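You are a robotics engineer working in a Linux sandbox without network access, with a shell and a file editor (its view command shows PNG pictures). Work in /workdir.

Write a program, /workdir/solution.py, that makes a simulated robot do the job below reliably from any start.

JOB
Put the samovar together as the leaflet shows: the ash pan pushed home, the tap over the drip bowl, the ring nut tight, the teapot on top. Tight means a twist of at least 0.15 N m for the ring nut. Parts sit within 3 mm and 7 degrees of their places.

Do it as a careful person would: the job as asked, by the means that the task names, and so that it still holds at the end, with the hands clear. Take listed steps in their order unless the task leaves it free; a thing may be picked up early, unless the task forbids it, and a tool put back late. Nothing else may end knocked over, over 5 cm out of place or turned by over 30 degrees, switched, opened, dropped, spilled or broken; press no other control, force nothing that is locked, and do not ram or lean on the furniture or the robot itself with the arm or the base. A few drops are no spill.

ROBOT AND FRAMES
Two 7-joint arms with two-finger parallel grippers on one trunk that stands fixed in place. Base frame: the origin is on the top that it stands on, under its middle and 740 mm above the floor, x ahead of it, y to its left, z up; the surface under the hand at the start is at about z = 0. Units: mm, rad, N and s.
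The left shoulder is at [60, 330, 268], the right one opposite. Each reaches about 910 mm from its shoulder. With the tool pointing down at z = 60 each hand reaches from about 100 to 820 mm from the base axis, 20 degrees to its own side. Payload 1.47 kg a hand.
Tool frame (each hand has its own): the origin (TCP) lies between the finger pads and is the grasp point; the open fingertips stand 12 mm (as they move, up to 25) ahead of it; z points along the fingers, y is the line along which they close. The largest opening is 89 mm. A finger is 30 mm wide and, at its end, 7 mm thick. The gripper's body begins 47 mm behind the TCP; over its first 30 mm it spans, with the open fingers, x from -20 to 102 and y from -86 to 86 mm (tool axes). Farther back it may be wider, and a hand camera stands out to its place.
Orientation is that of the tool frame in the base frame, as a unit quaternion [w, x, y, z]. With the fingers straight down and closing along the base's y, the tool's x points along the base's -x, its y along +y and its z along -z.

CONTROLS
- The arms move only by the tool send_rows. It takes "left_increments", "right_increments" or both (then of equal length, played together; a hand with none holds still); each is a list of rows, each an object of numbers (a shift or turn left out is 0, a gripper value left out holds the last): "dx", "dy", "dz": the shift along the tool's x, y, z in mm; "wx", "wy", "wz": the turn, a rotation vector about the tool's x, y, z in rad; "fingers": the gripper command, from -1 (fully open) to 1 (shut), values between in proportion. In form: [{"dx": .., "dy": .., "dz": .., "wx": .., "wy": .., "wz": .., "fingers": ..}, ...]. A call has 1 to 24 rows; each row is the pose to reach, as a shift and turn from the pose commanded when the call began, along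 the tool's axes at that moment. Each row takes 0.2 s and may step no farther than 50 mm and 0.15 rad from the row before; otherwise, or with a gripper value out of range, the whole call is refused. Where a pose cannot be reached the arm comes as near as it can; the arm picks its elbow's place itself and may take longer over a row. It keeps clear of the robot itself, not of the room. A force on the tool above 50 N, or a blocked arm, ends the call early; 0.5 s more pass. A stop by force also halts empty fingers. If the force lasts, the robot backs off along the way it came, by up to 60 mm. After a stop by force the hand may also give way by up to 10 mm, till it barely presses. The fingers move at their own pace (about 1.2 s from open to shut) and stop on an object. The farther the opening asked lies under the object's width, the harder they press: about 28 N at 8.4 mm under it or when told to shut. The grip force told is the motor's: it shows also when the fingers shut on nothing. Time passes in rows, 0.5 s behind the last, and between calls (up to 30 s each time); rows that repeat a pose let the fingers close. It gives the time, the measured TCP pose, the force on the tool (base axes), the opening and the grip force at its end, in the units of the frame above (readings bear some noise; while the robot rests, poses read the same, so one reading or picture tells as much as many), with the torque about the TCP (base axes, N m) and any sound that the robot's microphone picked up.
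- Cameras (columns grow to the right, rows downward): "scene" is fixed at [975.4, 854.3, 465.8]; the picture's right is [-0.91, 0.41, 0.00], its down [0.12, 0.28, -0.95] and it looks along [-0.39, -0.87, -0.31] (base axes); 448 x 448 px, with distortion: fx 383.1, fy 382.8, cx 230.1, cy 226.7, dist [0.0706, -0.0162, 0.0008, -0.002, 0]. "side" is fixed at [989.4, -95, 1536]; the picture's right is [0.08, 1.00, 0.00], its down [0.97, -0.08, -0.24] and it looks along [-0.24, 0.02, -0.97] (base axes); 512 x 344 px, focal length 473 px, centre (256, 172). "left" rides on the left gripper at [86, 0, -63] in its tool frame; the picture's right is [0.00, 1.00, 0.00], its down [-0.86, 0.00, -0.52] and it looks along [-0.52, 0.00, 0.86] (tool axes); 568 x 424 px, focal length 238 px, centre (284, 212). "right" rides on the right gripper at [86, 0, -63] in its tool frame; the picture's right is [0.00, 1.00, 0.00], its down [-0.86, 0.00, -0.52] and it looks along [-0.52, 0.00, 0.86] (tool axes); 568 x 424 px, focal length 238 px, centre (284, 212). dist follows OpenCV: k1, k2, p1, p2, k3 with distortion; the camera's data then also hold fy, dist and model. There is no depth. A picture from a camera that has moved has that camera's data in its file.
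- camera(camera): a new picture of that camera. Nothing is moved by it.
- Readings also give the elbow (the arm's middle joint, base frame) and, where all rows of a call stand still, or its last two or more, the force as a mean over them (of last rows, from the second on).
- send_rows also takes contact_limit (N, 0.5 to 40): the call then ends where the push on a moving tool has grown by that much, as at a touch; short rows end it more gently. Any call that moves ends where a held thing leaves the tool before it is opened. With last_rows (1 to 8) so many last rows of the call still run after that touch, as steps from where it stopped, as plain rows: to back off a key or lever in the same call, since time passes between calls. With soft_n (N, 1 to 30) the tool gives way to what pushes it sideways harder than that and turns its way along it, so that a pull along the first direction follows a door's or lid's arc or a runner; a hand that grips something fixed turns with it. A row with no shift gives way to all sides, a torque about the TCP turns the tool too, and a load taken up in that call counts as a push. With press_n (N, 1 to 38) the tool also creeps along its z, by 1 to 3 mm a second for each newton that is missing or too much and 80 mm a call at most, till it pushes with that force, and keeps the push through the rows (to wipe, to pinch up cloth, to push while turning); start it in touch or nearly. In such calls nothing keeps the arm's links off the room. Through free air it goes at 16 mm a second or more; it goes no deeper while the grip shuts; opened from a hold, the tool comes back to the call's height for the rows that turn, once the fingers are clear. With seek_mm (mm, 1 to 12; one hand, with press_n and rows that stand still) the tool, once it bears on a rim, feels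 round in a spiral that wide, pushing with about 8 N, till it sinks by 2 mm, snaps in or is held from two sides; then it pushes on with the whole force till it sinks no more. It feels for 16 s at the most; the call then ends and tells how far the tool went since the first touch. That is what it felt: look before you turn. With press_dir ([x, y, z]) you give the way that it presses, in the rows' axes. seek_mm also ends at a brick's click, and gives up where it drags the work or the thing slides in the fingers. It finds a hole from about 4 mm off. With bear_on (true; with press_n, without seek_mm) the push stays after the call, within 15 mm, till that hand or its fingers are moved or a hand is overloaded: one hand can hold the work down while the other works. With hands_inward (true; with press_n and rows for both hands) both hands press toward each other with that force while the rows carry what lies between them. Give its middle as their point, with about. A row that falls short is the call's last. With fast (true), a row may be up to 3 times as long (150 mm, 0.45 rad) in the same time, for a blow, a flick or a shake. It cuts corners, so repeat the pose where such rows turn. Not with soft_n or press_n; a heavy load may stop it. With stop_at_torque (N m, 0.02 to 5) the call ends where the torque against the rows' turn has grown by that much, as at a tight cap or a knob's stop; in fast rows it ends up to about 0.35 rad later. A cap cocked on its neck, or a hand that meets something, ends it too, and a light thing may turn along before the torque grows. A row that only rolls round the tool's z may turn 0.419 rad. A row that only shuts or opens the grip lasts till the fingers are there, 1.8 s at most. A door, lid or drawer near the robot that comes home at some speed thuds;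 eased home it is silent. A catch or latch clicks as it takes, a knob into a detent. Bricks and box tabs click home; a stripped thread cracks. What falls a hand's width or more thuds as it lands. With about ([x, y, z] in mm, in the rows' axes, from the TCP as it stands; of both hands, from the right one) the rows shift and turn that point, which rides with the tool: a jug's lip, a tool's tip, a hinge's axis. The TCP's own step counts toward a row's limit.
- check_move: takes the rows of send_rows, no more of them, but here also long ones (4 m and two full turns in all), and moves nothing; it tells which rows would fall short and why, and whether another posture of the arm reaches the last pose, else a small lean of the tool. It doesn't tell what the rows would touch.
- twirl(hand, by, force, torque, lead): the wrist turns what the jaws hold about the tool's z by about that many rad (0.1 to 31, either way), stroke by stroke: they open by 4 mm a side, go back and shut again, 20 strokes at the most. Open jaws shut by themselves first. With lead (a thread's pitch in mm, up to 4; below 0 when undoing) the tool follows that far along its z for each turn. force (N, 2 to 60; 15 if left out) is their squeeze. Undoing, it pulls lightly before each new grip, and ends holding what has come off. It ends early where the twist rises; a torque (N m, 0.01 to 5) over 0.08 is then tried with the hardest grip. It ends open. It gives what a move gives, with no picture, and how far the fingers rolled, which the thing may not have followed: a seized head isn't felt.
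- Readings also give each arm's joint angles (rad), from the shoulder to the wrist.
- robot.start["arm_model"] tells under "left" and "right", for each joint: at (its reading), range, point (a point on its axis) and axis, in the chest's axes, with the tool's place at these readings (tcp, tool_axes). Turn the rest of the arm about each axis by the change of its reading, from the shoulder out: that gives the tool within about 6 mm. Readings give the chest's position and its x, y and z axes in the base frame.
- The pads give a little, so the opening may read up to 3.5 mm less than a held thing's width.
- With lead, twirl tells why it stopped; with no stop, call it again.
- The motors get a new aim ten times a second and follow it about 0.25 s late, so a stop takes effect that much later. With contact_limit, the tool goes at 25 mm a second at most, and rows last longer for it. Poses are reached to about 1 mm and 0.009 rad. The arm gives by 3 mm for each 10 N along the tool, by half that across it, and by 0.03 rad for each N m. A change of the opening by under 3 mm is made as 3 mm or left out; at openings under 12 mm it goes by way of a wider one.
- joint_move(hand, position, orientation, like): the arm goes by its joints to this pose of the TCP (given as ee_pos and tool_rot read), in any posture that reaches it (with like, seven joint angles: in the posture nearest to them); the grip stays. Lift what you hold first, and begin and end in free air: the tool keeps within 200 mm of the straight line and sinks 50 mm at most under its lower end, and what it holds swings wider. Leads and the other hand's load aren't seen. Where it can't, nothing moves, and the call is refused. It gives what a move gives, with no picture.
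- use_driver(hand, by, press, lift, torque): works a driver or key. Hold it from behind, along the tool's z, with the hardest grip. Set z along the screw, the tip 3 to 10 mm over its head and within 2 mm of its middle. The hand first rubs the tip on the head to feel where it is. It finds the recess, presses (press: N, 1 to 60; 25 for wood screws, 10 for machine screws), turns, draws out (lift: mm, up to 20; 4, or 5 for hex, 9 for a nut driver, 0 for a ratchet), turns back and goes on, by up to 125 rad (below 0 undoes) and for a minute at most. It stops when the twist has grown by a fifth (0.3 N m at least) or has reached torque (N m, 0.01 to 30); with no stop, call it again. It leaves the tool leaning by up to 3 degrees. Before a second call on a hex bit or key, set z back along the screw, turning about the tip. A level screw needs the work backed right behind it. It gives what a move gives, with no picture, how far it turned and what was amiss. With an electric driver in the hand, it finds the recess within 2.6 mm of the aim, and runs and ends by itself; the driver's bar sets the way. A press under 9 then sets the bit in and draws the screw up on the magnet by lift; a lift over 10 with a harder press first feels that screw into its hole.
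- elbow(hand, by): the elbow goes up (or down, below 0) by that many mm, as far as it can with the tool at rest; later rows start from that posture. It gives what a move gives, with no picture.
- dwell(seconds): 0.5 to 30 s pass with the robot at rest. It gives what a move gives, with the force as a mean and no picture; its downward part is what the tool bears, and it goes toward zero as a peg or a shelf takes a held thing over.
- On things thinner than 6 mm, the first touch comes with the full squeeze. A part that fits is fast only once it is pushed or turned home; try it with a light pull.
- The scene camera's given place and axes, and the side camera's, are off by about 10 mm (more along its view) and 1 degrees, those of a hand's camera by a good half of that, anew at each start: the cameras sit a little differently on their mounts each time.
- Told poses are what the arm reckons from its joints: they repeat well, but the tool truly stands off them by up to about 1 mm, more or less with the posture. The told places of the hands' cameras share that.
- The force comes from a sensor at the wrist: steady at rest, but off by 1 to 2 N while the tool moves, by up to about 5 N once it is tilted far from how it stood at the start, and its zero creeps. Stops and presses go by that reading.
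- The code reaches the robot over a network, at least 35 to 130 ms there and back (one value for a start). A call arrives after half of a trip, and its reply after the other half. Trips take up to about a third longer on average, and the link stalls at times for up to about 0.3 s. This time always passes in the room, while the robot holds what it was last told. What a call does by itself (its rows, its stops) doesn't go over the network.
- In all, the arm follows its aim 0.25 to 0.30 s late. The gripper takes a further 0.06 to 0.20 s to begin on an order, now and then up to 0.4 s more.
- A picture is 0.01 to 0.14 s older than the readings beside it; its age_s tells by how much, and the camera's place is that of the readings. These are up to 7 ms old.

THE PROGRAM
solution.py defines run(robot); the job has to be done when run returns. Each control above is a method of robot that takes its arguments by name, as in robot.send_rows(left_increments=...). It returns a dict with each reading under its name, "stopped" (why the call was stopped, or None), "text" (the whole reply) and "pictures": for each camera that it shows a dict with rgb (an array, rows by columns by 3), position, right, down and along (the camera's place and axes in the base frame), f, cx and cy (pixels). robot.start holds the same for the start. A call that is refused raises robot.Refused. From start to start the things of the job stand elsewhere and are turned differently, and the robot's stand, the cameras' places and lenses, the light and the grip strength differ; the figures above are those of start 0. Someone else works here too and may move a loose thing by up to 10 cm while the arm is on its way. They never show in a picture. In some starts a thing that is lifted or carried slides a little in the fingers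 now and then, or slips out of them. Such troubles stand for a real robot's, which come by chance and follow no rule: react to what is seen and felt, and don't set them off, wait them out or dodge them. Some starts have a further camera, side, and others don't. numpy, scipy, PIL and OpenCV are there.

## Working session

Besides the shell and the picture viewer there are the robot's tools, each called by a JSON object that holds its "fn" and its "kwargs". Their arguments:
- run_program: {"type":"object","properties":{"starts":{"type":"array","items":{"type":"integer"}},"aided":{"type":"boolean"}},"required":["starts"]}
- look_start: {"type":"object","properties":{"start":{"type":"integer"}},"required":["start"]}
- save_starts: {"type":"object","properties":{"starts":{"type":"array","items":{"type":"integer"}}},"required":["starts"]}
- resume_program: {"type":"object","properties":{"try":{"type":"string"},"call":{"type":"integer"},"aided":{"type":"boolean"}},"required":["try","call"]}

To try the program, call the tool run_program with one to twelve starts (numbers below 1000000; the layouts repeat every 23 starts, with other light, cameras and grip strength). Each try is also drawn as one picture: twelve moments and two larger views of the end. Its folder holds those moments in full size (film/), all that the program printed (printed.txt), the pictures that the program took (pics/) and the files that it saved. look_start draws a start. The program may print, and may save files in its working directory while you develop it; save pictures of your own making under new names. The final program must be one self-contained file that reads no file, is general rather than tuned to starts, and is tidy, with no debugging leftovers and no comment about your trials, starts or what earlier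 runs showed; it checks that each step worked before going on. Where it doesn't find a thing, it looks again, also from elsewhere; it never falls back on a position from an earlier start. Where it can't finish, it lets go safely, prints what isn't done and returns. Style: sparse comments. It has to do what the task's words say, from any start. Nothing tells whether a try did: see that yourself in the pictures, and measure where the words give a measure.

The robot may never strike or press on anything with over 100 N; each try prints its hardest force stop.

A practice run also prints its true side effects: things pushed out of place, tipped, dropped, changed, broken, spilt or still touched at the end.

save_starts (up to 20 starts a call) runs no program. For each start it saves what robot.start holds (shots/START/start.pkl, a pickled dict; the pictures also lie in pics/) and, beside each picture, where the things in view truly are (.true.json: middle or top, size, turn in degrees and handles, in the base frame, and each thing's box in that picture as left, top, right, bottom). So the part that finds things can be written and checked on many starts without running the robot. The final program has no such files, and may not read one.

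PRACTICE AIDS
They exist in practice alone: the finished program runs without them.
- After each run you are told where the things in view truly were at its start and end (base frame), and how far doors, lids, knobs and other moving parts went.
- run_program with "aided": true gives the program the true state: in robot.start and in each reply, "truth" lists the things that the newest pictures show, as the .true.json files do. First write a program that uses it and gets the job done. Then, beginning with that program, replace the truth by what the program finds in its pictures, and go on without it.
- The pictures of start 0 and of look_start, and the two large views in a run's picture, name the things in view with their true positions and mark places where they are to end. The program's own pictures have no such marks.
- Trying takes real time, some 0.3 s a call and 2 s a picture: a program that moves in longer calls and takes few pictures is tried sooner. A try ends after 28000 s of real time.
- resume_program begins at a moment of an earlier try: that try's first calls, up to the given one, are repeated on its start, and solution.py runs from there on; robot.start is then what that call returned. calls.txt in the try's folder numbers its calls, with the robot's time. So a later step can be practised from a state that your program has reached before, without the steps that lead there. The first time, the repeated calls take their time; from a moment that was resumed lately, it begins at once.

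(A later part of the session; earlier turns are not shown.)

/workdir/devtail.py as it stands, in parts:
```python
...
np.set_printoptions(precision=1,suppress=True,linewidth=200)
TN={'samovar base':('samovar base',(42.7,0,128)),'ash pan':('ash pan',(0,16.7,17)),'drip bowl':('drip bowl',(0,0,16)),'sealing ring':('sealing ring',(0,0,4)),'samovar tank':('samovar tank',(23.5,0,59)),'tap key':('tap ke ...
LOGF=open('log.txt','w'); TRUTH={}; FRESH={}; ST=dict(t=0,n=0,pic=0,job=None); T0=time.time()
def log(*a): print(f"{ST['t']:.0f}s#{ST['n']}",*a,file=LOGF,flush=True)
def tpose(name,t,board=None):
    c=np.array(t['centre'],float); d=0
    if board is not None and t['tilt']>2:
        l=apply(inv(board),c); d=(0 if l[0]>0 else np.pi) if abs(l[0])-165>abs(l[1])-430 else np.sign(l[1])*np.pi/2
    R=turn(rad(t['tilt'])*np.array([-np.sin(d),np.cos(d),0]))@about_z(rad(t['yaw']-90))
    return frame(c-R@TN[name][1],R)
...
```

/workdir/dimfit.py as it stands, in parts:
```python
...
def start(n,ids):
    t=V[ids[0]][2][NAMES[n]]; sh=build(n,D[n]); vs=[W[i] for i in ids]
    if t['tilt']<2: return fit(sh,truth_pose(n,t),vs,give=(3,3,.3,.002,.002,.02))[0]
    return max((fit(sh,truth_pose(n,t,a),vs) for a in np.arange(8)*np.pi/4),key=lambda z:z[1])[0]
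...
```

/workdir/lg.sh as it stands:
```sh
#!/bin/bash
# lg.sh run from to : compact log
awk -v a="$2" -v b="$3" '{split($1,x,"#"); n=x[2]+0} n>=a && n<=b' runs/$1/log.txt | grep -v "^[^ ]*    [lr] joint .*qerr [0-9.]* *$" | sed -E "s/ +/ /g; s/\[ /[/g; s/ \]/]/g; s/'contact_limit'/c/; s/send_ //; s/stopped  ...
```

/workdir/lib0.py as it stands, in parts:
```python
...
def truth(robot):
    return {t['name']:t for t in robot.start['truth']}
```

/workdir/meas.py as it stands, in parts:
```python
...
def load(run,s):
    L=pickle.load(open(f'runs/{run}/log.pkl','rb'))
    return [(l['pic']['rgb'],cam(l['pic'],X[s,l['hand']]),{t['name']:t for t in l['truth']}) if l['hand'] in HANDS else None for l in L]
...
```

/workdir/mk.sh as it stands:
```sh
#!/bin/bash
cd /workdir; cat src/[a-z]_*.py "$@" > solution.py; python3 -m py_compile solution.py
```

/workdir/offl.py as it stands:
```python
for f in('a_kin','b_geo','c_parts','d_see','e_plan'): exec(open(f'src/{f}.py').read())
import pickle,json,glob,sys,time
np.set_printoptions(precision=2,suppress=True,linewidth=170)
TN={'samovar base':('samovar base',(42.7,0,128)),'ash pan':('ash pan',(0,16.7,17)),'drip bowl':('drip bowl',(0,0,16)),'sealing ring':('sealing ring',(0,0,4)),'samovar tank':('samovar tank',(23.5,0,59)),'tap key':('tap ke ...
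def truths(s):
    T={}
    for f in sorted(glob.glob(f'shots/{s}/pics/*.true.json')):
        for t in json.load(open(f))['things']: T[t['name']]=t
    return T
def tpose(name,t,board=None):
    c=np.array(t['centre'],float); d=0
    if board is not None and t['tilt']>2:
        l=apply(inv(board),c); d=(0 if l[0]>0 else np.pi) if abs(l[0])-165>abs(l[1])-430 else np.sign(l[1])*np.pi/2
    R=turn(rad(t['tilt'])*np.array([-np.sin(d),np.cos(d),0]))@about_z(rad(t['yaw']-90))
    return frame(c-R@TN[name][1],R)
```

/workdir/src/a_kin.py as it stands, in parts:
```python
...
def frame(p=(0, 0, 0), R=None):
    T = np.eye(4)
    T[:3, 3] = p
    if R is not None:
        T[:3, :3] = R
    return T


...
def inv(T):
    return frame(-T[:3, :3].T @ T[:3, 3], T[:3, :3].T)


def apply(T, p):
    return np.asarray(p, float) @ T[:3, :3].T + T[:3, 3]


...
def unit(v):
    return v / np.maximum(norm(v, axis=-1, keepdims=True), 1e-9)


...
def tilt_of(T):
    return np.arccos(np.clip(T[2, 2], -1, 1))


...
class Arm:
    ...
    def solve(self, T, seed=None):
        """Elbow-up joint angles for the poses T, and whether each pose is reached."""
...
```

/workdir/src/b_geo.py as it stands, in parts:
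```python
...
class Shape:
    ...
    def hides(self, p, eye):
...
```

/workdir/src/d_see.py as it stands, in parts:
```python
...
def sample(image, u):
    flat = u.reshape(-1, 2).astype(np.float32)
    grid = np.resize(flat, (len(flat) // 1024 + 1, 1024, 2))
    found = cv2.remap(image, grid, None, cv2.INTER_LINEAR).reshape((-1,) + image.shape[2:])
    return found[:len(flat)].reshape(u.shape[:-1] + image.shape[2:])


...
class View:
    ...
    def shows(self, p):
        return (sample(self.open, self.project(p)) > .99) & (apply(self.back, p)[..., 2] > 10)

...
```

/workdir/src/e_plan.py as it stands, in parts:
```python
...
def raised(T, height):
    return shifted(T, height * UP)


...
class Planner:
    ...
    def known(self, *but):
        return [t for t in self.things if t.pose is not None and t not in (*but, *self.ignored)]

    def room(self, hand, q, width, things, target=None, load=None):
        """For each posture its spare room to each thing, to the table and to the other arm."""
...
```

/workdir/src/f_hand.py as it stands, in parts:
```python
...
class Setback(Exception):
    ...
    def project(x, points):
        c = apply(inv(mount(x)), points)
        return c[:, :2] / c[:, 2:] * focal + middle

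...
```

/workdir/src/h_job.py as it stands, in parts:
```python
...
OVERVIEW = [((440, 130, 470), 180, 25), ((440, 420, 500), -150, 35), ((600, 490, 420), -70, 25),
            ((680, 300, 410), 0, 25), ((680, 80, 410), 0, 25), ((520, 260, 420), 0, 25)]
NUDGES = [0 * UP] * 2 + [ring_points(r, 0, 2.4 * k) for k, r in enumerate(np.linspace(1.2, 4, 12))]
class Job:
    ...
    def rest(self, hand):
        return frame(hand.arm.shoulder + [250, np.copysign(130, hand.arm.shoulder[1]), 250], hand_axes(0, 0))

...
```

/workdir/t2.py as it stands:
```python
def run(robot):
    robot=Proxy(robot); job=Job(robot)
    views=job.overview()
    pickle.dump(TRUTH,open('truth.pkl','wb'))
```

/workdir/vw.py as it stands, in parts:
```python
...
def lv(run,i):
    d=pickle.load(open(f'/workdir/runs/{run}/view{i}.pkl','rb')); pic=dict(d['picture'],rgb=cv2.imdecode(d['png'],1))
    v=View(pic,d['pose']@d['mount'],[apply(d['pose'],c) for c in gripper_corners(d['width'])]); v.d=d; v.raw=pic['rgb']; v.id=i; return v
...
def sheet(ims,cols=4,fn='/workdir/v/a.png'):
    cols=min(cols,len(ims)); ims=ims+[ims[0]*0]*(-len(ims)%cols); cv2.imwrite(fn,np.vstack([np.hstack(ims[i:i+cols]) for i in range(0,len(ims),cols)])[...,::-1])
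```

```bash
cd /workdir; for r in 008_start1016 008_start1027; do grep -E "SETBACK|REL|REFUS" runs/$r/log.txt | sed -E 's/\(real.*//' | cut -c1-110; grep -E "fit teapot \[[0-9]+\] |STOP|stopped" runs/$r/log.txt | sed -E "s/ +/ /g; s/\[ /[/g; s/ \]/]/g; s/'contact_limit'/c/; s/send_ //; s/stopped in row ([0-9]+) \([a-z ]+\): (.{45}).*(heard.*)?/STOP\1 \2 \3/" | cut -c1-170; done
```

```text
156s#103 SETBACK take the fingers met something at the sealing ring
171s#113 SETBACK take the fingers met something at the sealing ring
185s#123 SETBACK take the fingers met something at the sealing ring
480s#258 SETBACK fetch the crown has moved
487s#264 SETBACK inspect the crown is not where it was
553s#310 SETBACK insert the teapot has shifted in the fingers
557s#313 SETBACK set_down the teapot has shifted in the fingers
692s#407 REL ash pan [1.7 3.3 8. ] yaw 0.0 tilt 0
692s#407 REL drip bowl [104.7   1.    8. ] yaw -32.0 tilt 0
692s#407 REL sealing ring [ 181.7 -232.     0. ] yaw -61.0 tilt 0
692s#407 REL samovar tank [ 0.2  0.6 80. ] yaw 1.0 tilt 0
692s#407 REL tap key [100.2   2.  103. ] yaw -179.0 tilt 1
692s#407 REL tank lid [  0.7   1.  192. ] yaw -180.0 tilt 0
692s#407 REL ring nut [  0.7   0.  222. ] yaw -228.0 tilt 0
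692s#407 REL crown [  1.7   1.  240. ] yaw 12.0 tilt 0
692s#407 REL teapot [  2.7   3.  272. ] yaw 33.0 tilt 0
692s#407 REL infuser [  2.7   1.  302. ] yaw 49.0 tilt 0
692s#407 REL teapot lid [  2.7   1.  342.5] yaw 6.0 tilt 0
155s#102 r [1. 0.1 34.7] {c: 6} at [677.4 -316.5 44.7] F [-0.5 2.2 -0.2] w 82.4 0.7 STOP8 the force on the tool changed by as much as w 
169s#112 r [0.3 -0.6 35.8] {c: 6} at [676.7 -315.5 46.] F [0.2 2.3 -0.6] w 82.0 0.9 STOP8 the force on the tool changed by as much as w 
183s#122 r [0.3 -0.9 35.3] {c: 6} at [677.8 -315.3 44.7] F [-0.4 2.4 -0.7] w 82.4 0.7 STOP8 the force on the tool changed by as much as w 
313s#205 r [-13.6 0.3 53.7] {c: 6} at [498.4 -21.4 251.8] F [-0.6 -0.4 -0.1] w 14.8 27.8 STOP7 the force on the tool changed by as much as w 
356s#234 r [0.4 -1.2 39.8] {c: 6} at [499.4 -75.2 266.2] F [0.2 0. 0.9] w 55.6 25.5 STOP4 the force on the tool changed by as much as w 
538s#300 fit teapot [89] m=0.64 [428.4 109.4 11.3] err [-1.5 -1.9 -0.7] tilt 0.6/0 yaw 0.0
548s#306 fit teapot [90] m=0.31 [426.9 111.1 71.5] err [-1.6 -1.6 -0.6] tilt 2.9/0 yaw 1.0
553s#310 fit teapot [91] m=0.28 [499.9 -74.8 312.7] err [-1.2 -2.4 -1.3] tilt 0.7/3 yaw 0.1
557s#313 fit teapot [92] m=0.29 [423.6 114.9 33.4] err [0.1 -0.6 -0.6] tilt 1.3/3 yaw 1.5
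571s#323 fit teapot [95] m=0.67 [419.9 114.4 10.6] err [-0.1 -0.6 -1.4] tilt 1.7/0 yaw -0.3
581s#329 fit teapot [96] m=0.31 [419.4 113.4 71.9] err [-0.3 -0.1 -1.1] tilt 2.5/0 yaw 0.9
586s#333 fit teapot [97] m=0.31 [499.5 -77.1 315.] err [-1. -1.7 -1.1] tilt 2.6/3 yaw 0.2
587s#335 fit teapot [98] m=0.32 [500.1 -75.4 299.1] err [-0.9 -2.2 -0.9] tilt 0.3/3 yaw 0.0
590s#337 l [0.1 0.7 11.4] {c: 6} at [465.6 -16.3 332.7] F [0.4 -0.1 -1.] w 8.8 28.0 STOP3 the force on the tool changed by as much as w 
57s#41 SETBACK take the teapot has shifted in the fingers
60s#43 SETBACK set_down the teapot has shifted in the fingers
176s#119 SETBACK insert no clear way for the arm
176s#119 SETBACK set_down no clear way for the arm
187s#128 SETBACK inspect the sealing ring is not where it was
207s#141 SETBACK insert no clear way for the arm
207s#141 SETBACK set_down no clear way for the arm
665s#390 REL ash pan [0.4 3.3 8. ] yaw -1.0 tilt 0
665s#390 REL drip bowl [104.7   0.    8. ] yaw -53.0 tilt 0
665s#390 REL sealing ring [ 117.7 -128.     0. ] yaw -153.0 tilt 0
665s#390 REL samovar tank [ 0.2  0.6 80. ] yaw 1.0 tilt 0
665s#390 REL tap key [100.2   2.  103. ] yaw -183.0 tilt 1
665s#390 REL tank lid [  0.7   1.  192. ] yaw -179.0 tilt 0
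665s#390 REL ring nut [  0.7   0.  222. ] yaw 76.0 tilt 0
665s#390 REL crown [  0.7  -1.  240. ] yaw 50.0 tilt 0
665s#390 REL teapot [ -0.3   0.  272. ] yaw 15.0 tilt 0
665s#390 REL infuser [ -0.3  -1.  302. ] yaw -28.0 tilt 0
665s#390 REL teapot lid [  0.7   0.  341.5] yaw 74.0 tilt 0
47s#35 fit teapot [16] m=0.55 [426.2 -12.3 11.7] err [1.4 -0.3 -0.3] tilt 0.4/0 yaw -0.2
57s#41 fit teapot [17] m=0.28 [425.5 -12.9 70.6] err [2. 0.2 -1.4] tilt 0.9/0 yaw -0.2
60s#43 fit teapot [18] m=0.28 [425.6 16.2 34.9] err [0. -1.2 -0.1] tilt 1.0/0 yaw 0.6
99s#67 l [-69.7 -0.5 10.1] {c: 6} at [506.5 -98. 55.8] F [0.1 1.1 -0.1] w 15.6 26.7 STOP9 the force on the tool changed by as much as w 
146s#97 r [-2.6 -0.6 7.4] {c: 6} at [612.6 -171.4 61.] F [0. -0.3 0.4] w 57.3 25.7 STOP2 the force on the tool changed by as much as w 
372s#252 r [-9.3 0.1 37.7] {c: 6} at [504.2 -171.8 273.2] F [-0.6 -0.2 0.2] w 54.1 22.2 STOP5 the force on the tool changed by as much as w 
540s#306 fit teapot [90] m=0.67 [425.7 22.7 12.3] err [-0.4 -1.3 0.3] tilt 0.2/0 yaw -0.1
549s#312 fit teapot [91] m=0.45 [426. 21.4 72.4] err [0.1 -1.2 0.3] tilt 2.5/0 yaw 0.1
555s#316 fit teapot [92] m=0.55 [504.8 -169.8 311.8] err [-0.9 -0.8 4.8] tilt 0.5/7 yaw -0.2
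556s#318 fit teapot [93] m=0.54 [505.6 -171.1 299.3] err [-0.1 -1.2 4.3] tilt 0.5/7 yaw -0.5
```

```bash
cd /workdir; ./lg.sh 008_start1027 112 120 150; cat > t.py <<'E'
from vw import *
class R:
    Refused=KeyError
    def __init__(s): s.start=pickle.load(open('shots/0/start.pkl','rb'))
def job_at(run,i):
    v=lv(run,i); j=Job(R())
    for t in j.plan.things: t.pose=v.d['poses'].get(t.name)
    for h in j.hands:
        h.pose=v.d['pose'] if h.name==v.d['hand'] else j.rest(h); h.q=h.arm.solve(h.pose)[0][0]
        if h.name==v.d['hand']:
            hand=h; h.width=v.d['width']; h.held=v.d['held']; h.load=next((t for t in j.plan.things if t.name==v.d['load']),None)
    return j,hand,v
if __name__=='__main__':
  for i in range(25,45):
    v=lv('008_start1027',i)
    if v.d['call']==119: break
  j,hand,v=job_at('008_start1027',i); print(i,hand.q.round(2).tolist(),hand.pose)
  print([t.name for t in j.plan.known(hand.load)]); print(j.plan.room(hand,hand.q[None],hand.width,j.plan.known(hand.load),load=hand.load))
  for lift in (20,40,70,150,250):
    q,ok=hand.arm.solve(raised(hand.pose,lift),hand.q); print(lift,ok,j.plan.room(hand,q,hand.width,j.plan.known(hand.load),load=hand.load))
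E
python3 t.py; cp t.py ja.py
```

```text
166s#112 r [0 0 0] at [620.6 -351.7 88.4] F [1.3 -0.1 0.1] w 82.1 0.1 
166s#113 fit sealing ring [35, 36, 37] m=0.75 [622.4 -298.5 11.7] err [-0.5 -0.6 -0.3] tilt 0.5/0
166s#113 fit sealing ring [35, 36, 37] m=0.75 [622.5 -298.6 11.7] err [-0.5 -0.6 -0.3] tilt 0.0/0
166s#113 fit sealing ring [37] m=0.77 [622.6 -298.5 11.5] err [-0.4 -0.5 -0.5] tilt 0.1/0
166s#113 take sealing ring right 
168s#114 r [0.4 -0.1 35.2] {c: 8} at [620.9 -326.2 63.8] F [1.3 0.1 0.1] w 82.1 0.0 
171s#115 r [-0.5 0.1 34.9] {c: 6} at [622.8 -302. 39.2] F [1.7 -0.2 -0.2] w 82.1 0.0 
172s#116 r [0 0 0] at [622.9 -302.3 39.2] F [1.2 -0.1 0.2] w 60.0 18.3 
174s#117 r [10.6 0. -10.6] at [622.8 -301.8 54.4] F [1.1 0.1 0.] w 60.0 17.4 
176s#118 r [31.9 0.1 -31.7] at [622.9 -302.1 99.2] F [1.4 0. 0.] w 60.0 18.3 
176s#119 fit sealing ring [38] m=0.82 [622.8 -298.6 71.7] err [-0.1 -0.4 -0.3] tilt 1.9/0
176s#119 insert right 
176s#119 SETBACK insert no clear way for the arm
176s#119 set_down right 
176s#119 SETBACK set_down no clear way for the arm
179s#120 r [0 0 0] at [622.9 -302.1 99.] F [1.4 -0.1 0.1] w 69.9 0.1 
38 [-0.26, 0.58, 0.05, 1.74, 0.84, 1.15, -2.22] [[   0.     1.     0.   622.7]
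 [   0.7   -0.1    0.7 -302.3]
 [   0.7   -0.    -0.7   98.8]
 [   0.     0.     0.     1. ]]
['board', 'leaflet', 'samovar base', 'ash pan', 'drip bowl', 'samovar tank', 'tap key', 'tank lid', 'ring nut', 'crown', 'teapot', 'infuser', 'teapot lid']
[[20. 20. 20. 20. 20. 20. 20. 20. 20. 20. 20. 20. 20. 20. 20.]]
20 [ True] [[20. 20. 20. 20. 20. 20. 20. 20. 20. 20. 20. 20. 20. 20. 20.]]
40 [ True] [[20. 20. 20. 20. 20. 20. 20. 20. 20. 20. 20. 20. 20. 20. 20.]]
70 [ True] [[20. 20. 20. 20. 20. 20. 20. 20. 20. 20. 20. 20. 20. 20. 20.]]
150 [ True] [[20. 20. 20. 20. 20. 20. 20. 20. 20. 20. 20. 20. 20. 20. 20.]]
250 [ True] [[20. 20. 20. 20. 20. 20. 20. 20. 20. 20. 20. 20. 20. 20. 20.]]
```

```bash
cd /workdir; sed -i 's/((680, 300, 410), 0, 25), ((680, 80, 410), 0, 25), ((520, 260, 420), 0, 25)/((700, 320, 400), 0, 14), ((700, 90, 400), 0, 14), ((540, 260, 420), 0, 27)/' src/h_job.py; ./mk.sh devtail.py t2.py
```

```text
(no output)
```

{"fn": "run_program", "kwargs": {"starts": [1012,1013,1014,1017,1019,1021,1023,1026,1031,1033], "aided": true}}

```text
start 1012: the program ran to its end; ended at 33 s after 28 calls; force stops 0; side effects: none; picture: runs/009_start1012/film.png
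truly, at the start (base frame, mm): samovar base middle [592.0, -75.0, 140.0], turned 90.0 degrees; ash pan middle [595.0, 86.0, 29.0], turned 90.0 degrees; drip bowl middle [730.0, 218.0, 28.0], turned -70.0 degrees; sealing ring middle [747.0, -180.0, 16.0], turned 61.0 degrees; samovar tank middle [513.0, -290.0, 71.0], turned 90.0 degrees; tap key middle [705.0, -465.0, 38.0], turned -162.0 degrees; tank lid middle [433.0, 291.0, 27.0], turned 81.0 degrees; samovar crown middle [511.0, -458.0, 32.0], turned 16.0 degrees; small teapot middle [432.0, 124.0, 45.0], turned -89.0 degrees; tea infuser middle [735.0, 129.0, 35.0], turned 125.0 degrees; teapot lid middle [621.0, 184.0, 34.0], turned -75.0 degrees; ring nut middle [756.0, -412.0, 18.0], turned -93.0 degrees; samovar leaflet middle [284.0, -315.0, 133.0], turned 95.0 degrees; turkish delight box middle [286.0, 210.0, 11.0], turned -174.0 degrees; dried mint box middle [280.0, 310.0, 9.0], turned 175.0 degrees; samovar board middle [580.0, -75.0, 14.0], turned 90.0 degrees
truly, at the end (base frame, mm): samovar base middle [592.0, -75.0, 140.0], turned 90.0 degrees; ash pan middle [595.0, 86.0, 29.0], turned 90.0 degrees; drip bowl middle [730.0, 218.0, 28.0], turned -70.0 degrees; sealing ring middle [747.0, -180.0, 16.0], turned 61.0 degrees; samovar tank middle [513.0, -290.0, 71.0], turned 90.0 degrees; tap key middle [705.0, -465.0, 38.0], turned -162.0 degrees; tank lid middle [433.0, 291.0, 27.0], turned 81.0 degrees; samovar crown middle [511.0, -458.0, 32.0], turned 16.0 degrees; small teapot middle [432.0, 124.0, 45.0], turned -89.0 degrees; tea infuser middle [735.0, 129.0, 35.0], turned 125.0 degrees; teapot lid middle [621.0, 184.0, 34.0], turned -75.0 degrees; ring nut middle [756.0, -412.0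, 18.0], turned -93.0 degrees

start 1013: the program ran to its end; ended at 37 s after 28 calls; force stops 0; side effects: none; picture: runs/009_start1013/film.png
truly, at the start (base frame, mm): samovar base middle [593.0, -125.0, 140.0], turned 90.0 degrees; ash pan middle [727.0, 179.0, 29.0], turned -56.0 degrees; drip bowl middle [757.0, -173.0, 24.0], turned -94.0 degrees; sealing ring middle [690.0, -260.0, 16.0], turned 90.0 degrees; samovar tank middle [513.0, -340.0, 71.0], turned 90.0 degrees; tap key middle [662.0, -328.0, 38.0], turned 8.0 degrees; tank lid middle [453.0, 240.0, 27.0], turned -147.0 degrees; samovar crown middle [488.0, -528.0, 32.0], turned 24.0 degrees; small teapot middle [429.0, -27.0, 45.0], turned -93.0 degrees; tea infuser middle [580.0, 34.0, 35.0], turned 3.0 degrees; teapot lid middle [661.0, 1.0, 34.0], turned -17.0 degrees; ring nut middle [663.0, -490.0, 21.0], turned -52.0 degrees; samovar leaflet middle [259.0, -346.0, 133.0], turned 85.0 degrees; samovar board middle [580.0, -125.0, 14.0], turned 90.0 degrees; turkish delight box middle [286.0, 160.0, 11.0], turned -174.0 degrees; dried mint box middle [280.0, 260.0, 9.0], turned 175.0 degrees
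truly, at the end (base frame, mm): samovar base middle [593.0, -125.0, 140.0], turned 90.0 degrees; ash pan middle [727.0, 179.0, 29.0], turned -56.0 degrees; drip bowl middle [757.0, -173.0, 24.0], turned -94.0 degrees; sealing ring middle [690.0, -260.0, 16.0], turned 90.0 degrees; samovar tank middle [513.0, -340.0, 71.0], turned 90.0 degrees; tap key middle [662.0, -328.0, 38.0], turned 8.0 degrees; tank lid middle [453.0, 240.0, 27.0], turned -147.0 degrees; samovar crown middle [488.0, -528.0, 32.0], turned 24.0 degrees; small teapot middle [429.0, -27.0, 45.0], turned -93.0 degrees; tea infuser middle [580.0, 34.0, 35.0], turned 3.0 degrees; teapot lid middle [661.0, 1.0, 34.0], turned -17.0 degrees; ring nut middle [663.0, -490.0, 21.0], turned -52.0 degrees

start 1014: the program ran to its end; ended at 38 s after 28 calls; force stops 0; side effects: none; picture: runs/009_start1014/film.png
truly, at the start (base frame, mm): samovar base middle [643.0, -25.0, 140.0], turned 90.0 degrees; ash pan middle [686.0, 110.0, 29.0], turned -174.0 degrees; drip bowl middle [808.0, 73.0, 23.0], turned 170.0 degrees; sealing ring middle [475.0, 10.0, 16.0], turned -103.0 degrees; tap key middle [771.0, -57.0, 38.0], turned 41.0 degrees; tank lid middle [540.0, 330.0, 27.0], turned 90.0 degrees; samovar crown middle [647.0, -555.0, 20.0], turned 109.0 degrees; small teapot middle [530.0, 161.0, 45.0], turned 90.0 degrees; tea infuser middle [669.0, 301.0, 35.0], turned -65.0 degrees; teapot lid middle [811.0, 294.0, 28.0], turned -62.0 degrees; ring nut middle [694.0, -345.0, 21.0], turned -95.0 degrees; samovar leaflet middle [556.0, -287.0, 108.0], turned 139.0 degrees; samovar board middle [630.0, -25.0, 14.0], turned 90.0 degrees
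truly, at the end (base frame, mm): samovar base middle [643.0, -25.0, 140.0], turned 90.0 degrees; ash pan middle [686.0, 110.0, 29.0], turned -174.0 degrees; drip bowl middle [808.0, 73.0, 23.0], turned 170.0 degrees; sealing ring middle [475.0, 10.0, 16.0], turned -103.0 degrees; samovar tank middle [612.0, -225.0, 71.0], turned 113.0 degrees; tap key middle [771.0, -57.0, 38.0], turned 41.0 degrees; tank lid middle [540.0, 330.0, 27.0], turned 90.0 degrees; samovar crown middle [647.0, -555.0, 20.0], turned 109.0 degrees; small teapot middle [530.0, 161.0, 45.0], turned 90.0 degrees; tea infuser middle [669.0, 301.0, 35.0], turned -65.0 degrees; teapot lid middle [811.0, 294.0, 28.0], turned -62.0 degrees; ring nut middle [694.0, -345.0, 21.0], turned -95.0 degrees

start 1017: the program ran to its end; ended at 36 s after 28 calls; force stops 0; side effects: none; picture: runs/009_start1017/film.png
truly, at the start (base frame, mm): samovar base middle [592.0, 175.0, 140.0], turned 90.0 degrees; ash pan middle [610.0, 336.0, 29.0], turned -29.0 degrees; drip bowl middle [756.0, 251.0, 24.0], turned -7.0 degrees; sealing ring middle [741.0, -77.0, 16.0], turned 58.0 degrees; samovar tank middle [513.0, -40.0, 71.0], turned 90.0 degrees; tap key middle [664.0, -15.0, 38.0], turned -176.0 degrees; tank lid middle [455.0, 545.0, 27.0], turned -77.0 degrees; samovar crown middle [519.0, -223.0, 32.0], turned 58.0 degrees; small teapot middle [480.0, 361.0, 45.0], turned 90.0 degrees; tea infuser middle [728.0, 455.0, 35.0], turned 27.0 degrees; teapot lid middle [716.0, 571.0, 34.0], turned -30.0 degrees; ring nut middle [700.0, -215.0, 21.0], turned 136.0 degrees; turkish delight box middle [286.0, 460.0, 11.0], turned -174.0 degrees; samovar leaflet middle [236.0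, -51.0, 133.0], turned 98.0 degrees; dried mint box middle [280.0, 560.0, 9.0], turned 175.0 degrees; fruit leather pack middle [155.0, 480.0, 9.0], turned 172.0 degrees
truly, at the end (base frame, mm): samovar base middle [592.0, 175.0, 140.0], turned 90.0 degrees; ash pan middle [610.0, 336.0, 29.0], turned -29.0 degrees; drip bowl middle [756.0, 251.0, 24.0], turned -7.0 degrees; sealing ring middle [741.0, -77.0, 16.0], turned 58.0 degrees; samovar tank middle [513.0, -40.0, 71.0], turned 90.0 degrees; tap key middle [664.0, -15.0, 38.0], turned -176.0 degrees; tank lid middle [455.0, 545.0, 27.0], turned -77.0 degrees; samovar crown middle [519.0, -223.0, 32.0], turned 58.0 degrees; small teapot middle [480.0, 361.0, 45.0], turned 90.0 degrees; tea infuser middle [728.0, 455.0, 35.0], turned 27.0 degrees; teapot lid middle [716.0, 571.0, 34.0], turned -30.0 degrees; ring nut middle [700.0, -215.0, 21.0], turned 136.0 degrees

start 1019: the program ran to its end; ended at 29 s after 28 calls; force stops 0; side effects: none; picture: runs/009_start1019/film.png
truly, at the start (base frame, mm): samovar base middle [593.0, -125.0, 140.0], turned 90.0 degrees; ash pan middle [595.0, 37.0, 29.0], turned 90.0 degrees; drip bowl middle [755.0, 29.0, 24.0], turned -117.0 degrees; sealing ring middle [749.0, -219.0, 15.0], turned 51.0 degrees; samovar tank middle [513.0, -340.0, 71.0], turned 90.0 degrees; tap key middle [468.0, -188.0, 38.0], turned -144.0 degrees; tank lid middle [546.0, 274.0, 27.0], turned -159.0 degrees; samovar crown middle [479.0, -527.0, 32.0], turned 30.0 degrees; small teapot middle [480.0, 61.0, 45.0], turned 90.0 degrees; tea infuser middle [707.0, 135.0, 35.0], turned 18.0 degrees; teapot lid middle [676.0, 292.0, 34.0], turned -163.0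 degrees; ring nut middle [686.0, -469.0, 21.0], turned 176.0 degrees; turkish delight box middle [286.0, 160.0, 11.0], turned -174.0 degrees; dried mint box middle [280.0, 260.0, 9.0], turned 175.0 degrees; samovar leaflet middle [253.0, -379.0, 133.0], turned 80.0 degrees; fruit leather pack middle [155.0, 180.0, 9.0], turned 172.0 degrees
truly, at the end (base frame, mm): samovar base middle [593.0, -125.0, 140.0], turned 90.0 degrees; ash pan middle [595.0, 37.0, 29.0], turned 90.0 degrees; drip bowl middle [755.0, 29.0, 24.0], turned -117.0 degrees; sealing ring middle [749.0, -219.0, 15.0], turned 51.0 degrees; samovar tank middle [513.0, -340.0, 71.0], turned 90.0 degrees; tap key middle [468.0, -188.0, 38.0], turned -144.0 degrees; tank lid middle [546.0, 274.0, 27.0], turned -159.0 degrees; samovar crown middle [479.0, -527.0, 32.0], turned 30.0 degrees; small teapot middle [480.0, 61.0, 45.0], turned 90.0 degrees; tea infuser middle [707.0, 135.0, 35.0], turned 18.0 degrees; teapot lid middle [676.0, 292.0, 34.0], turned -163.0 degrees; ring nut middle [686.0, -469.0, 21.0], turned 176.0 degrees; samovar leaflet middle [253.0, -379.0, 133.0], turned 80.0 degrees

start 1021: the program ran to its end; ended at 32 s after 28 calls; force stops 0; side effects: none; picture: runs/009_start1021/film.png
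truly, at the start (base frame, mm): samovar base middle [593.0, -175.0, 140.0], turned 90.0 degrees; ash pan middle [595.0, -13.0, 29.0], turned 90.0 degrees; drip bowl middle [426.0, -165.0, 28.0], turned 49.0 degrees; sealing ring middle [750.0, -156.0, 14.0], turned -126.0 degrees; samovar tank middle [566.0, -391.0, 71.0], turned -13.0 degrees; tap key middle [720.0, -394.0, 38.0], turned -97.0 degrees; tank lid middle [433.0, 238.0, 23.0], turned 21.0 degrees; samovar crown middle [522.0, -632.0, 20.0], turned 133.0 degrees; small teapot middle [438.0, 29.0, 45.0], turned -4.0 degrees; tea infuser middle [725.0, 126.0, 35.0], turned 72.0 degrees; teapot lid middle [606.0, 130.0, 34.0], turned -166.0 degrees; ring nut middle [699.0, -578.0, 21.0], turned 134.0 degrees; turkish delight box middle [286.0, 110.0, 11.0], turned -174.0 degrees; dried mint box middle [280.0, 210.0, 9.0], turned 175.0 degrees; fruit leather pack middle [155.0, 130.0, 9.0], turned 172.0 degrees; samovar leaflet middle [312.0, -492.0, 81.0], turned 82.0 degrees
truly, at the end (base frame, mm): samovar base middle [593.0, -175.0, 140.0], turned 90.0 degrees; ash pan middle [595.0, -13.0, 29.0], turned 90.0 degrees; drip bowl middle [426.0, -165.0, 28.0], turned 49.0 degrees; sealing ring middle [750.0, -156.0, 14.0], turned -126.0 degrees; samovar tank middle [566.0, -391.0, 71.0], turned -13.0 degrees; tap key middle [720.0, -394.0, 38.0], turned -97.0 degrees; tank lid middle [433.0, 238.0, 23.0], turned 21.0 degrees; samovar crown middle [522.0, -632.0, 20.0], turned 133.0 degrees; small teapot middle [438.0, 29.0, 45.0], turned -4.0 degrees; tea infuser middle [725.0, 126.0, 35.0], turned 72.0 degrees; teapot lid middle [606.0, 130.0, 34.0], turned -166.0 degrees; ring nut middle [699.0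, -578.0, 21.0], turned 134.0 degrees; samovar leaflet middle [312.0, -492.0, 81.0], turned 82.0 degrees

start 1023: the program ran to its end; ended at 34 s after 28 calls; force stops 0; side effects: none; picture: runs/009_start1023/film.png
truly, at the start (base frame, mm): samovar base middle [543.0, -175.0, 140.0], turned 90.0 degrees; ash pan middle [545.0, -13.0, 29.0], turned 90.0 degrees; drip bowl middle [665.0, 186.0, 28.0], turned 130.0 degrees; sealing ring middle [703.0, -153.0, 14.0], turned -127.0 degrees; samovar tank middle [463.0, -390.0, 71.0], turned 90.0 degrees; tap key middle [584.0, -395.0, 38.0], turned 103.0 degrees; tank lid middle [385.0, 180.0, 27.0], turned 167.0 degrees; samovar crown middle [521.0, -620.0, 28.0], turned -106.0 degrees; small teapot middle [404.0, -17.0, 45.0], turned -22.0 degrees; tea infuser middle [556.0, 233.0, 35.0], turned -98.0 degrees; teapot lid middle [679.0, 60.0, 34.0], turned -76.0 degrees; ring nut middle [604.0, -501.0, 21.0], turned -155.0 degrees; dried mint box middle [230.0, 210.0, 9.0], turned 175.0 degrees; turkish delight box middle [236.0, 110.0, 11.0], turned -174.0 degrees; samovar board middle [530.0, -175.0, 14.0], turned 90.0 degrees; samovar leaflet middle [234.0, -416.0, 133.0], turned 92.0 degrees
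truly, at the end (base frame, mm): samovar base middle [543.0, -175.0, 140.0], turned 90.0 degrees; ash pan middle [545.0, -13.0, 29.0], turned 90.0 degrees; drip bowl middle [665.0, 186.0, 28.0], turned 130.0 degrees; sealing ring middle [703.0, -153.0, 14.0], turned -127.0 degrees; samovar tank middle [463.0, -390.0, 71.0], turned 90.0 degrees; tap key middle [584.0, -395.0, 38.0], turned 103.0 degrees; tank lid middle [385.0, 180.0, 27.0], turned 167.0 degrees; samovar crown middle [521.0, -620.0, 28.0], turned -106.0 degrees; small teapot middle [404.0, -17.0, 45.0], turned -22.0 degrees; tea infuser middle [556.0, 233.0, 35.0], turned -98.0 degrees; teapot lid middle [679.0, 60.0, 34.0], turned -76.0 degrees; ring nut middle [604.0, -501.0, 21.0], turned -155.0 degrees; samovar leaflet middle [234.0, -416.0, 133.0], turned 92.0 degrees
truly, parts that move: big cooker oven dial turns from 0 (shut) to 260 (open) degrees: 0 at the start, 0 to 0 on the way, 0 at the end

start 1026: the program ran to its end; ended at 34 s after 28 calls; force stops 0; side effects: none; picture: runs/009_start1026/film.png
truly, at the start (base frame, mm): samovar base middle [503.0, -83.0, 140.0], turned -82.0 degrees; ash pan middle [584.0, 79.0, 29.0], turned 12.0 degrees; drip bowl middle [707.0, 101.0, 24.0], turned 31.0 degrees; sealing ring middle [670.0, -239.0, 16.0], turned 161.0 degrees; samovar tank middle [463.0, -290.0, 71.0], turned 90.0 degrees; tap key middle [652.0, -322.0, 38.0], turned 149.0 degrees; tank lid middle [403.0, 273.0, 27.0], turned -11.0 degrees; samovar crown middle [530.0, -526.0, 26.0], turned 74.0 degrees; small teapot middle [414.0, 124.0, 45.0], turned 178.0 degrees; tea infuser middle [580.0, 205.0, 35.0], turned 90.0 degrees; teapot lid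 middle [643.0, 283.0, 34.0], turned -143.0 degrees; ring nut middle [690.0, -453.0, 21.0], turned 104.0 degrees; samovar leaflet middle [234.0, -317.0, 133.0], turned 90.0 degrees; turkish delight box middle [236.0, 210.0, 11.0], turned -174.0 degrees; dried mint box middle [230.0, 310.0, 9.0], turned 175.0 degrees; samovar board middle [530.0, -75.0, 14.0], turned 90.0 degrees
truly, at the end (base frame, mm): samovar base middle [503.0, -83.0, 140.0], turned -82.0 degrees; ash pan middle [584.0, 79.0, 29.0], turned 12.0 degrees; drip bowl middle [707.0, 101.0, 24.0], turned 31.0 degrees; sealing ring middle [670.0, -239.0, 16.0], turned 161.0 degrees; samovar tank middle [463.0, -290.0, 71.0], turned 90.0 degrees; tap key middle [652.0, -322.0, 38.0], turned 149.0 degrees; tank lid middle [403.0, 273.0, 27.0], turned -11.0 degrees; samovar crown middle [530.0, -526.0, 26.0], turned 74.0 degrees; small teapot middle [414.0, 124.0, 45.0], turned 178.0 degrees; tea infuser middle [580.0, 205.0, 35.0], turned 90.0 degrees; teapot lid middle [643.0, 283.0, 34.0], turned -143.0 degrees; ring nut middle [690.0, -453.0, 21.0], turned 104.0 degrees
truly, parts that move: big cooker oven dial turns from 0 (shut) to 260 (open) degrees: 0 at the start, 0 to 0 on the way, 0 at the end

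start 1031: the program ran to its end; ended at 29 s after 28 calls; force stops 0; side effects: none; picture: runs/009_start1031/film.png
truly, at the start (base frame, mm): samovar base middle [488.0, -167.0, 140.0], turned -98.0 degrees; ash pan middle [545.0, -14.0, 29.0], turned 90.0 degrees; drip bowl middle [684.0, -40.0, 28.0], turned -42.0 degrees; sealing ring middle [692.0, -193.0, 16.0], turned 96.0 degrees; samovar tank middle [463.0, -390.0, 71.0], turned 90.0 degrees; tap key middle [683.0, -128.0, 38.0], turned -14.0 degrees; tank lid middle [408.0, 243.0, 25.0], turned -178.0 degrees; samovar crown middle [527.0, -629.0, 26.0], turned 145.0 degrees; small teapot middle [430.0, 11.0, 45.0], turned 90.0 degrees; tea infuser middle [580.0, 105.0, 35.0], turned 90.0 degrees; teapot lid middle [542.0, 221.0, 34.0], turned -125.0 degrees; ring nut middle [663.0, -300.0, 21.0], turned -83.0 degrees; turkish delight box middle [236.0, 110.0, 11.0], turned -174.0 degrees; dried mint box middle [230.0, 210.0, 9.0], turned 175.0 degrees; samovar board middle [530.0, -175.0, 14.0], turned 90.0 degrees; samovar leaflet middle [246.0, -425.0, 133.0], turned 89.0 degrees
truly, at the end (base frame, mm): samovar base middle [488.0, -167.0, 140.0], turned -98.0 degrees; ash pan middle [545.0, -14.0, 29.0], turned 90.0 degrees; drip bowl middle [684.0, -40.0, 28.0], turned -42.0 degrees; sealing ring middle [692.0, -193.0, 16.0], turned 96.0 degrees; samovar tank middle [463.0, -390.0, 71.0], turned 90.0 degrees; tap key middle [683.0, -128.0, 38.0], turned -14.0 degrees; tank lid middle [408.0, 243.0, 25.0], turned -178.0 degrees; samovar crown middle [527.0, -629.0, 26.0], turned 145.0 degrees; small teapot middle [430.0, 11.0, 45.0], turned 90.0 degrees; tea infuser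 middle [580.0, 105.0, 35.0], turned 90.0 degrees; teapot lid middle [542.0, 221.0, 34.0], turned -125.0 degrees; ring nut middle [663.0, -300.0, 21.0], turned -83.0 degrees; samovar leaflet middle [246.0, -425.0, 133.0], turned 89.0 degrees
truly, parts that move: big cooker oven dial turns from 0 (shut) to 260 (open) degrees: 0 at the start, 0 to 0 on the way, 0 at the end

start 1033: the program ran to its end; ended at 31 s after 28 calls; force stops 0; side effects: none; picture: runs/009_start1033/film.png
truly, at the start (base frame, mm): samovar base middle [646.0, -173.0, 140.0], turned 90.0 degrees; ash pan middle [662.0, 8.0, 29.0], turned 143.0 degrees; drip bowl middle [782.0, 206.0, 28.0], turned 137.0 degrees; sealing ring middle [772.0, -307.0, 16.0], turned 156.0 degrees; samovar tank middle [568.0, -388.0, 71.0], turned 90.0 degrees; tap key middle [791.0, -389.0, 38.0], turned 83.0 degrees; tank lid middle [514.0, 228.0, 27.0], turned -74.0 degrees; samovar crown middle [576.0, -564.0, 32.0], turned 123.0 degrees; small teapot middle [532.0, 12.0, 45.0], turned 90.0 degrees; tea infuser middle [664.0, 149.0, 35.0], turned -163.0 degrees; teapot lid middle [790.0, 15.0, 34.0], turned -44.0 degrees; ring nut middle [718.0, -499.0, 21.0], turned 159.0 degrees; turkish delight box middle [336.0, 110.0, 11.0], turned -174.0 degrees; samovar leaflet middle [294.0, -431.0, 133.0], turned 92.0 degrees; dried mint box middle [330.0, 210.0, 9.0], turned 175.0 degrees; fruit leather pack middle [205.0, 130.0, 9.0], turned 172.0 degrees
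truly, at the end (base frame, mm): samovar base middle [646.0, -173.0, 140.0], turned 90.0 degrees; ash pan middle [662.0, 8.0, 29.0], turned 143.0 degrees; drip bowl middle [782.0, 206.0, 28.0], turned 137.0 degrees; sealing ring middle [772.0, -307.0, 16.0], turned 156.0 degrees; samovar tank middle [568.0, -388.0, 71.0], turned 90.0 degrees; tap key middle [791.0, -389.0, 38.0], turned 83.0 degrees; tank lid middle [514.0, 228.0, 27.0], turned -74.0 degrees; samovar crown middle [576.0, -564.0, 32.0], turned 123.0 degrees; small teapot middle [532.0, 12.0, 45.0], turned 90.0 degrees; tea infuser middle [664.0, 149.0, 35.0], turned -163.0 degrees; teapot lid middle [790.0, 15.0, 34.0], turned -44.0 degrees; ring nut middle [718.0, -499.0, 21.0], turned 159.0 degrees; samovar leaflet middle [294.0, -431.0, 133.0], turned 92.0 degrees
```

```bash
cd /workdir; cat > t.py <<'E'
from vw import *
sheet([cv2.resize(lv(r,i).raw,None,fx=.7,fy=.7,interpolation=cv2.INTER_AREA) for r in ('009_start1014','009_start1021') for i in (8,9,12)],3)
for r in sorted(glob.glob('runs/009*')):
    T=pickle.load(open(r+'/truth.pkl','rb')); print(r[-4:],[(k[-6:],t['tilt']) for k,t in T.items() if t['tilt']>1], T.get('samovar board',{}).get('size'))
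print(pickle.load(open('runs/009_start1014/truth.pkl','rb'))['samovar leaflet'],pickle.load(open('runs/009_start1021/truth.pkl','rb'))['samovar leaflet'])
E
python3 t.py
```

```text
1012 [('g ring', 24), ('ng nut', 19)] [860.0, 330.0, 28.0]
1013 [('p bowl', 29)] [860.0, 330.0, 28.0]
1014 [('p bowl', 27), ('ot lid', 27), ('eaflet', 108)] [860.0, 330.0, 28.0]
1017 [('p bowl', 30)] [860.0, 330.0, 28.0]
1019 [('p bowl', 34), ('g ring', 22)] [860.0, 330.0, 28.0]
1021 [('g ring', 21), ('nk lid', 9), ('eaflet', 101)] [860.0, 330.0, 28.0]Traceback (most recent call last):
  File "/workdir/t.py", line 4, in <module>
    T=pickle.load(open(r+'/truth.pkl','rb')); print(r[-4:],[(k[-6:],t['tilt']) for k,t in T.items() if t['tilt']>1], T.get('samovar board',{}).get('size'))
                                                                                                       ~^^^^^^^^
KeyError: 'tilt'
```

View /workdir/v/a.png

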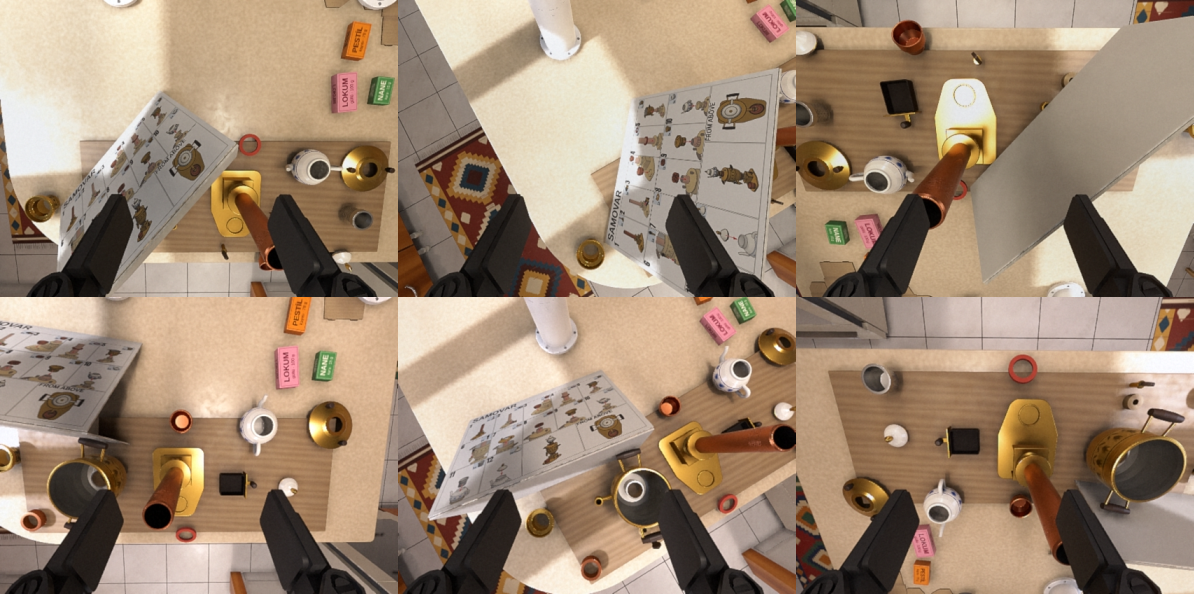

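```bash
cd /workdir; sed -i "s/(42.7,0,128)/(42.2,0,128)/; s/(23.5,0,59)/(23,0,59)/" vw.py devtail.py offl.py; cat >> vw.py <<'E'
SURVEYS=['008_start1016','008_start1027','008_start1030']+[os.path.basename(r) for r in sorted(glob.glob('/workdir/runs/009*'))]
def survey(run):
    views=[lv(run,i) for i in range(14)]; T={}
    for v in views: T.update(v.d['truth'] or {})
    for t in T.values(): t.setdefault('tilt',0)
    d=T['turkish delight box']['centre']; board=frame([d[0]+294,d[1]-285,0])
    poses={n:tpose(n,T[k[0]],board) for n,k in TN.items() if k[0] in T}; poses['board']=board
    return views,poses,T
E
cat > t.py <<'E'
from vw import *
from collections import defaultdict
S=defaultdict(list)
def feat(c): c=c+8; return np.c_[np.log(c[:,0]/c[:,1]),np.log(c[:,1]/c[:,2]),np.log(c.mean(1))]
for run in SURVEYS:
    views,poses,T=survey(run)
    for v in views:
        g=apply(poses['board'],np.c_[np.random.uniform(-150,150,900),np.random.uniform(-420,420,900),np.full(900,12)]); g=g[v.shows(g)]
        if len(g)<100: continue
        ref=np.median(feat(sample(v.rgb,v.project(g))),0); S['wood'].append(ref)
        for n,Tp in poses.items():
            if n=='board' or tilt_of(Tp)>.05: continue
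            sh=PARTS[n].shape; e=apply(inv(Tp),v.eye); c=apply(Tp,sh.centre)
            if unit(v.eye-c)[2]<.75: continue
            ok=((unit(e-sh.skin)*sh.facing).sum(1)>.5); p=sh.skin[ok]; m=sh.material[ok]
            ok=~sh.hides(p+.5*sh.facing[ok],e)&v.shows(apply(Tp,p))
            f=feat(sample(v.rgb,v.project(apply(Tp,p))))
            for mat in set(m):
                if (ok&(m==mat)).sum()>3: S[n,str(mat)].append(np.median(f[ok&(m==mat)],0)-ref)
np.set_printoptions(precision=2)
for k,x in S.items(): x=np.array(x); print(str(k).ljust(28),len(x),*np.percentile(x,[5,50,95],axis=0).T)
E
python3 t.py
```

```text
wood                         178 [0.17 0.25 0.3 ] [0.27 0.33 0.36] [4.61 4.77 4.91]
('ash pan', 'dark')          93 [-0.04  0.01  0.08] [-0.15 -0.08  0.04] [-1.1  -0.67 -0.43]
('ash pan', 'brass')         95 [-0.1   0.01  0.25] [0.1  0.24 0.81] [-1.01 -0.06  0.35]
('ash pan', 'black')         101 [-0.09 -0.07  0.02] [-0.21 -0.19 -0.1 ] [-1.53 -1.22 -1.09]
('drip bowl', 'copper')      51 [0.2  0.4  0.52] [0.06 0.21 0.27] [-0.77 -0.25 -0.01]
('tank lid', 'dark')         72 [-0.03  0.01  0.06] [-0.1   0.01  0.21] [-0.76 -0.54 -0.32]
('tank lid', 'brass')        73 [0.04 0.06 0.1 ] [0.42 0.49 0.54] [-0.41 -0.22 -0.04]
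('teapot', 'china')          101 [-0.19 -0.17 -0.15] [-0.25 -0.22 -0.2 ] [0.33 0.51 0.63]
('samovar base', 'brass')    60 [-0.21  0.04  0.08] [0.   0.49 0.55] [-0.12  0.19  0.67]
('samovar base', 'copper')   58 [0.07 0.43 0.52] [-0.05  0.3   0.74] [-0.94 -0.55 -0.09]
('tap key', 'brass')         34 [-0.14  0.11  0.21] [-0.1   0.36  0.71] [-0.71 -0.39  0.57]
('infuser', 'steel')         85 [-0.24 -0.15 -0.12] [-0.31 -0.19 -0.15] [-0.41  0.21  0.78]
('teapot lid', 'china')      73 [-0.19 -0.17 -0.15] [-0.24 -0.21 -0.2 ] [0.46 0.58 0.69]
('teapot lid', 'brass')      70 [-0.08  0.    0.09] [0.  0.2 0.4] [-0.33 -0.03  0.23]
('tap key', 'dark')          68 [-0.07  0.06  0.13] [-0.16 -0.    0.18] [-1.1  -0.75 -0.22]
('samovar tank', 'dark')     77 [-0.04 -0.01  0.03] [-0.18 -0.15 -0.08] [-0.84 -0.61  0.05]
('samovar tank', 'brass')    77 [-0.16 -0.14 -0.07] [-0.2  -0.16 -0.08] [-0.85 -0.65  0.1 ]
('sealing ring', 'rubber')   57 [0.42 0.59 0.63] [-0.11 -0.05 -0.01] [-0.25 -0.09  0.24]
('ring nut', 'copper')       54 [-0.09  0.26  0.31] [-0.09  0.1   0.18] [-0.37  0.12  0.43]
('crown', 'brass')           42 [-0.06  0.06  0.2 ] [0.09 0.45 0.62] [-0.61 -0.29  0.32]
('leaflet', 'paper')         26 [-0.18 -0.16 -0.15] [-0.25 -0.22 -0.21] [0.25 0.38 0.47]
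```

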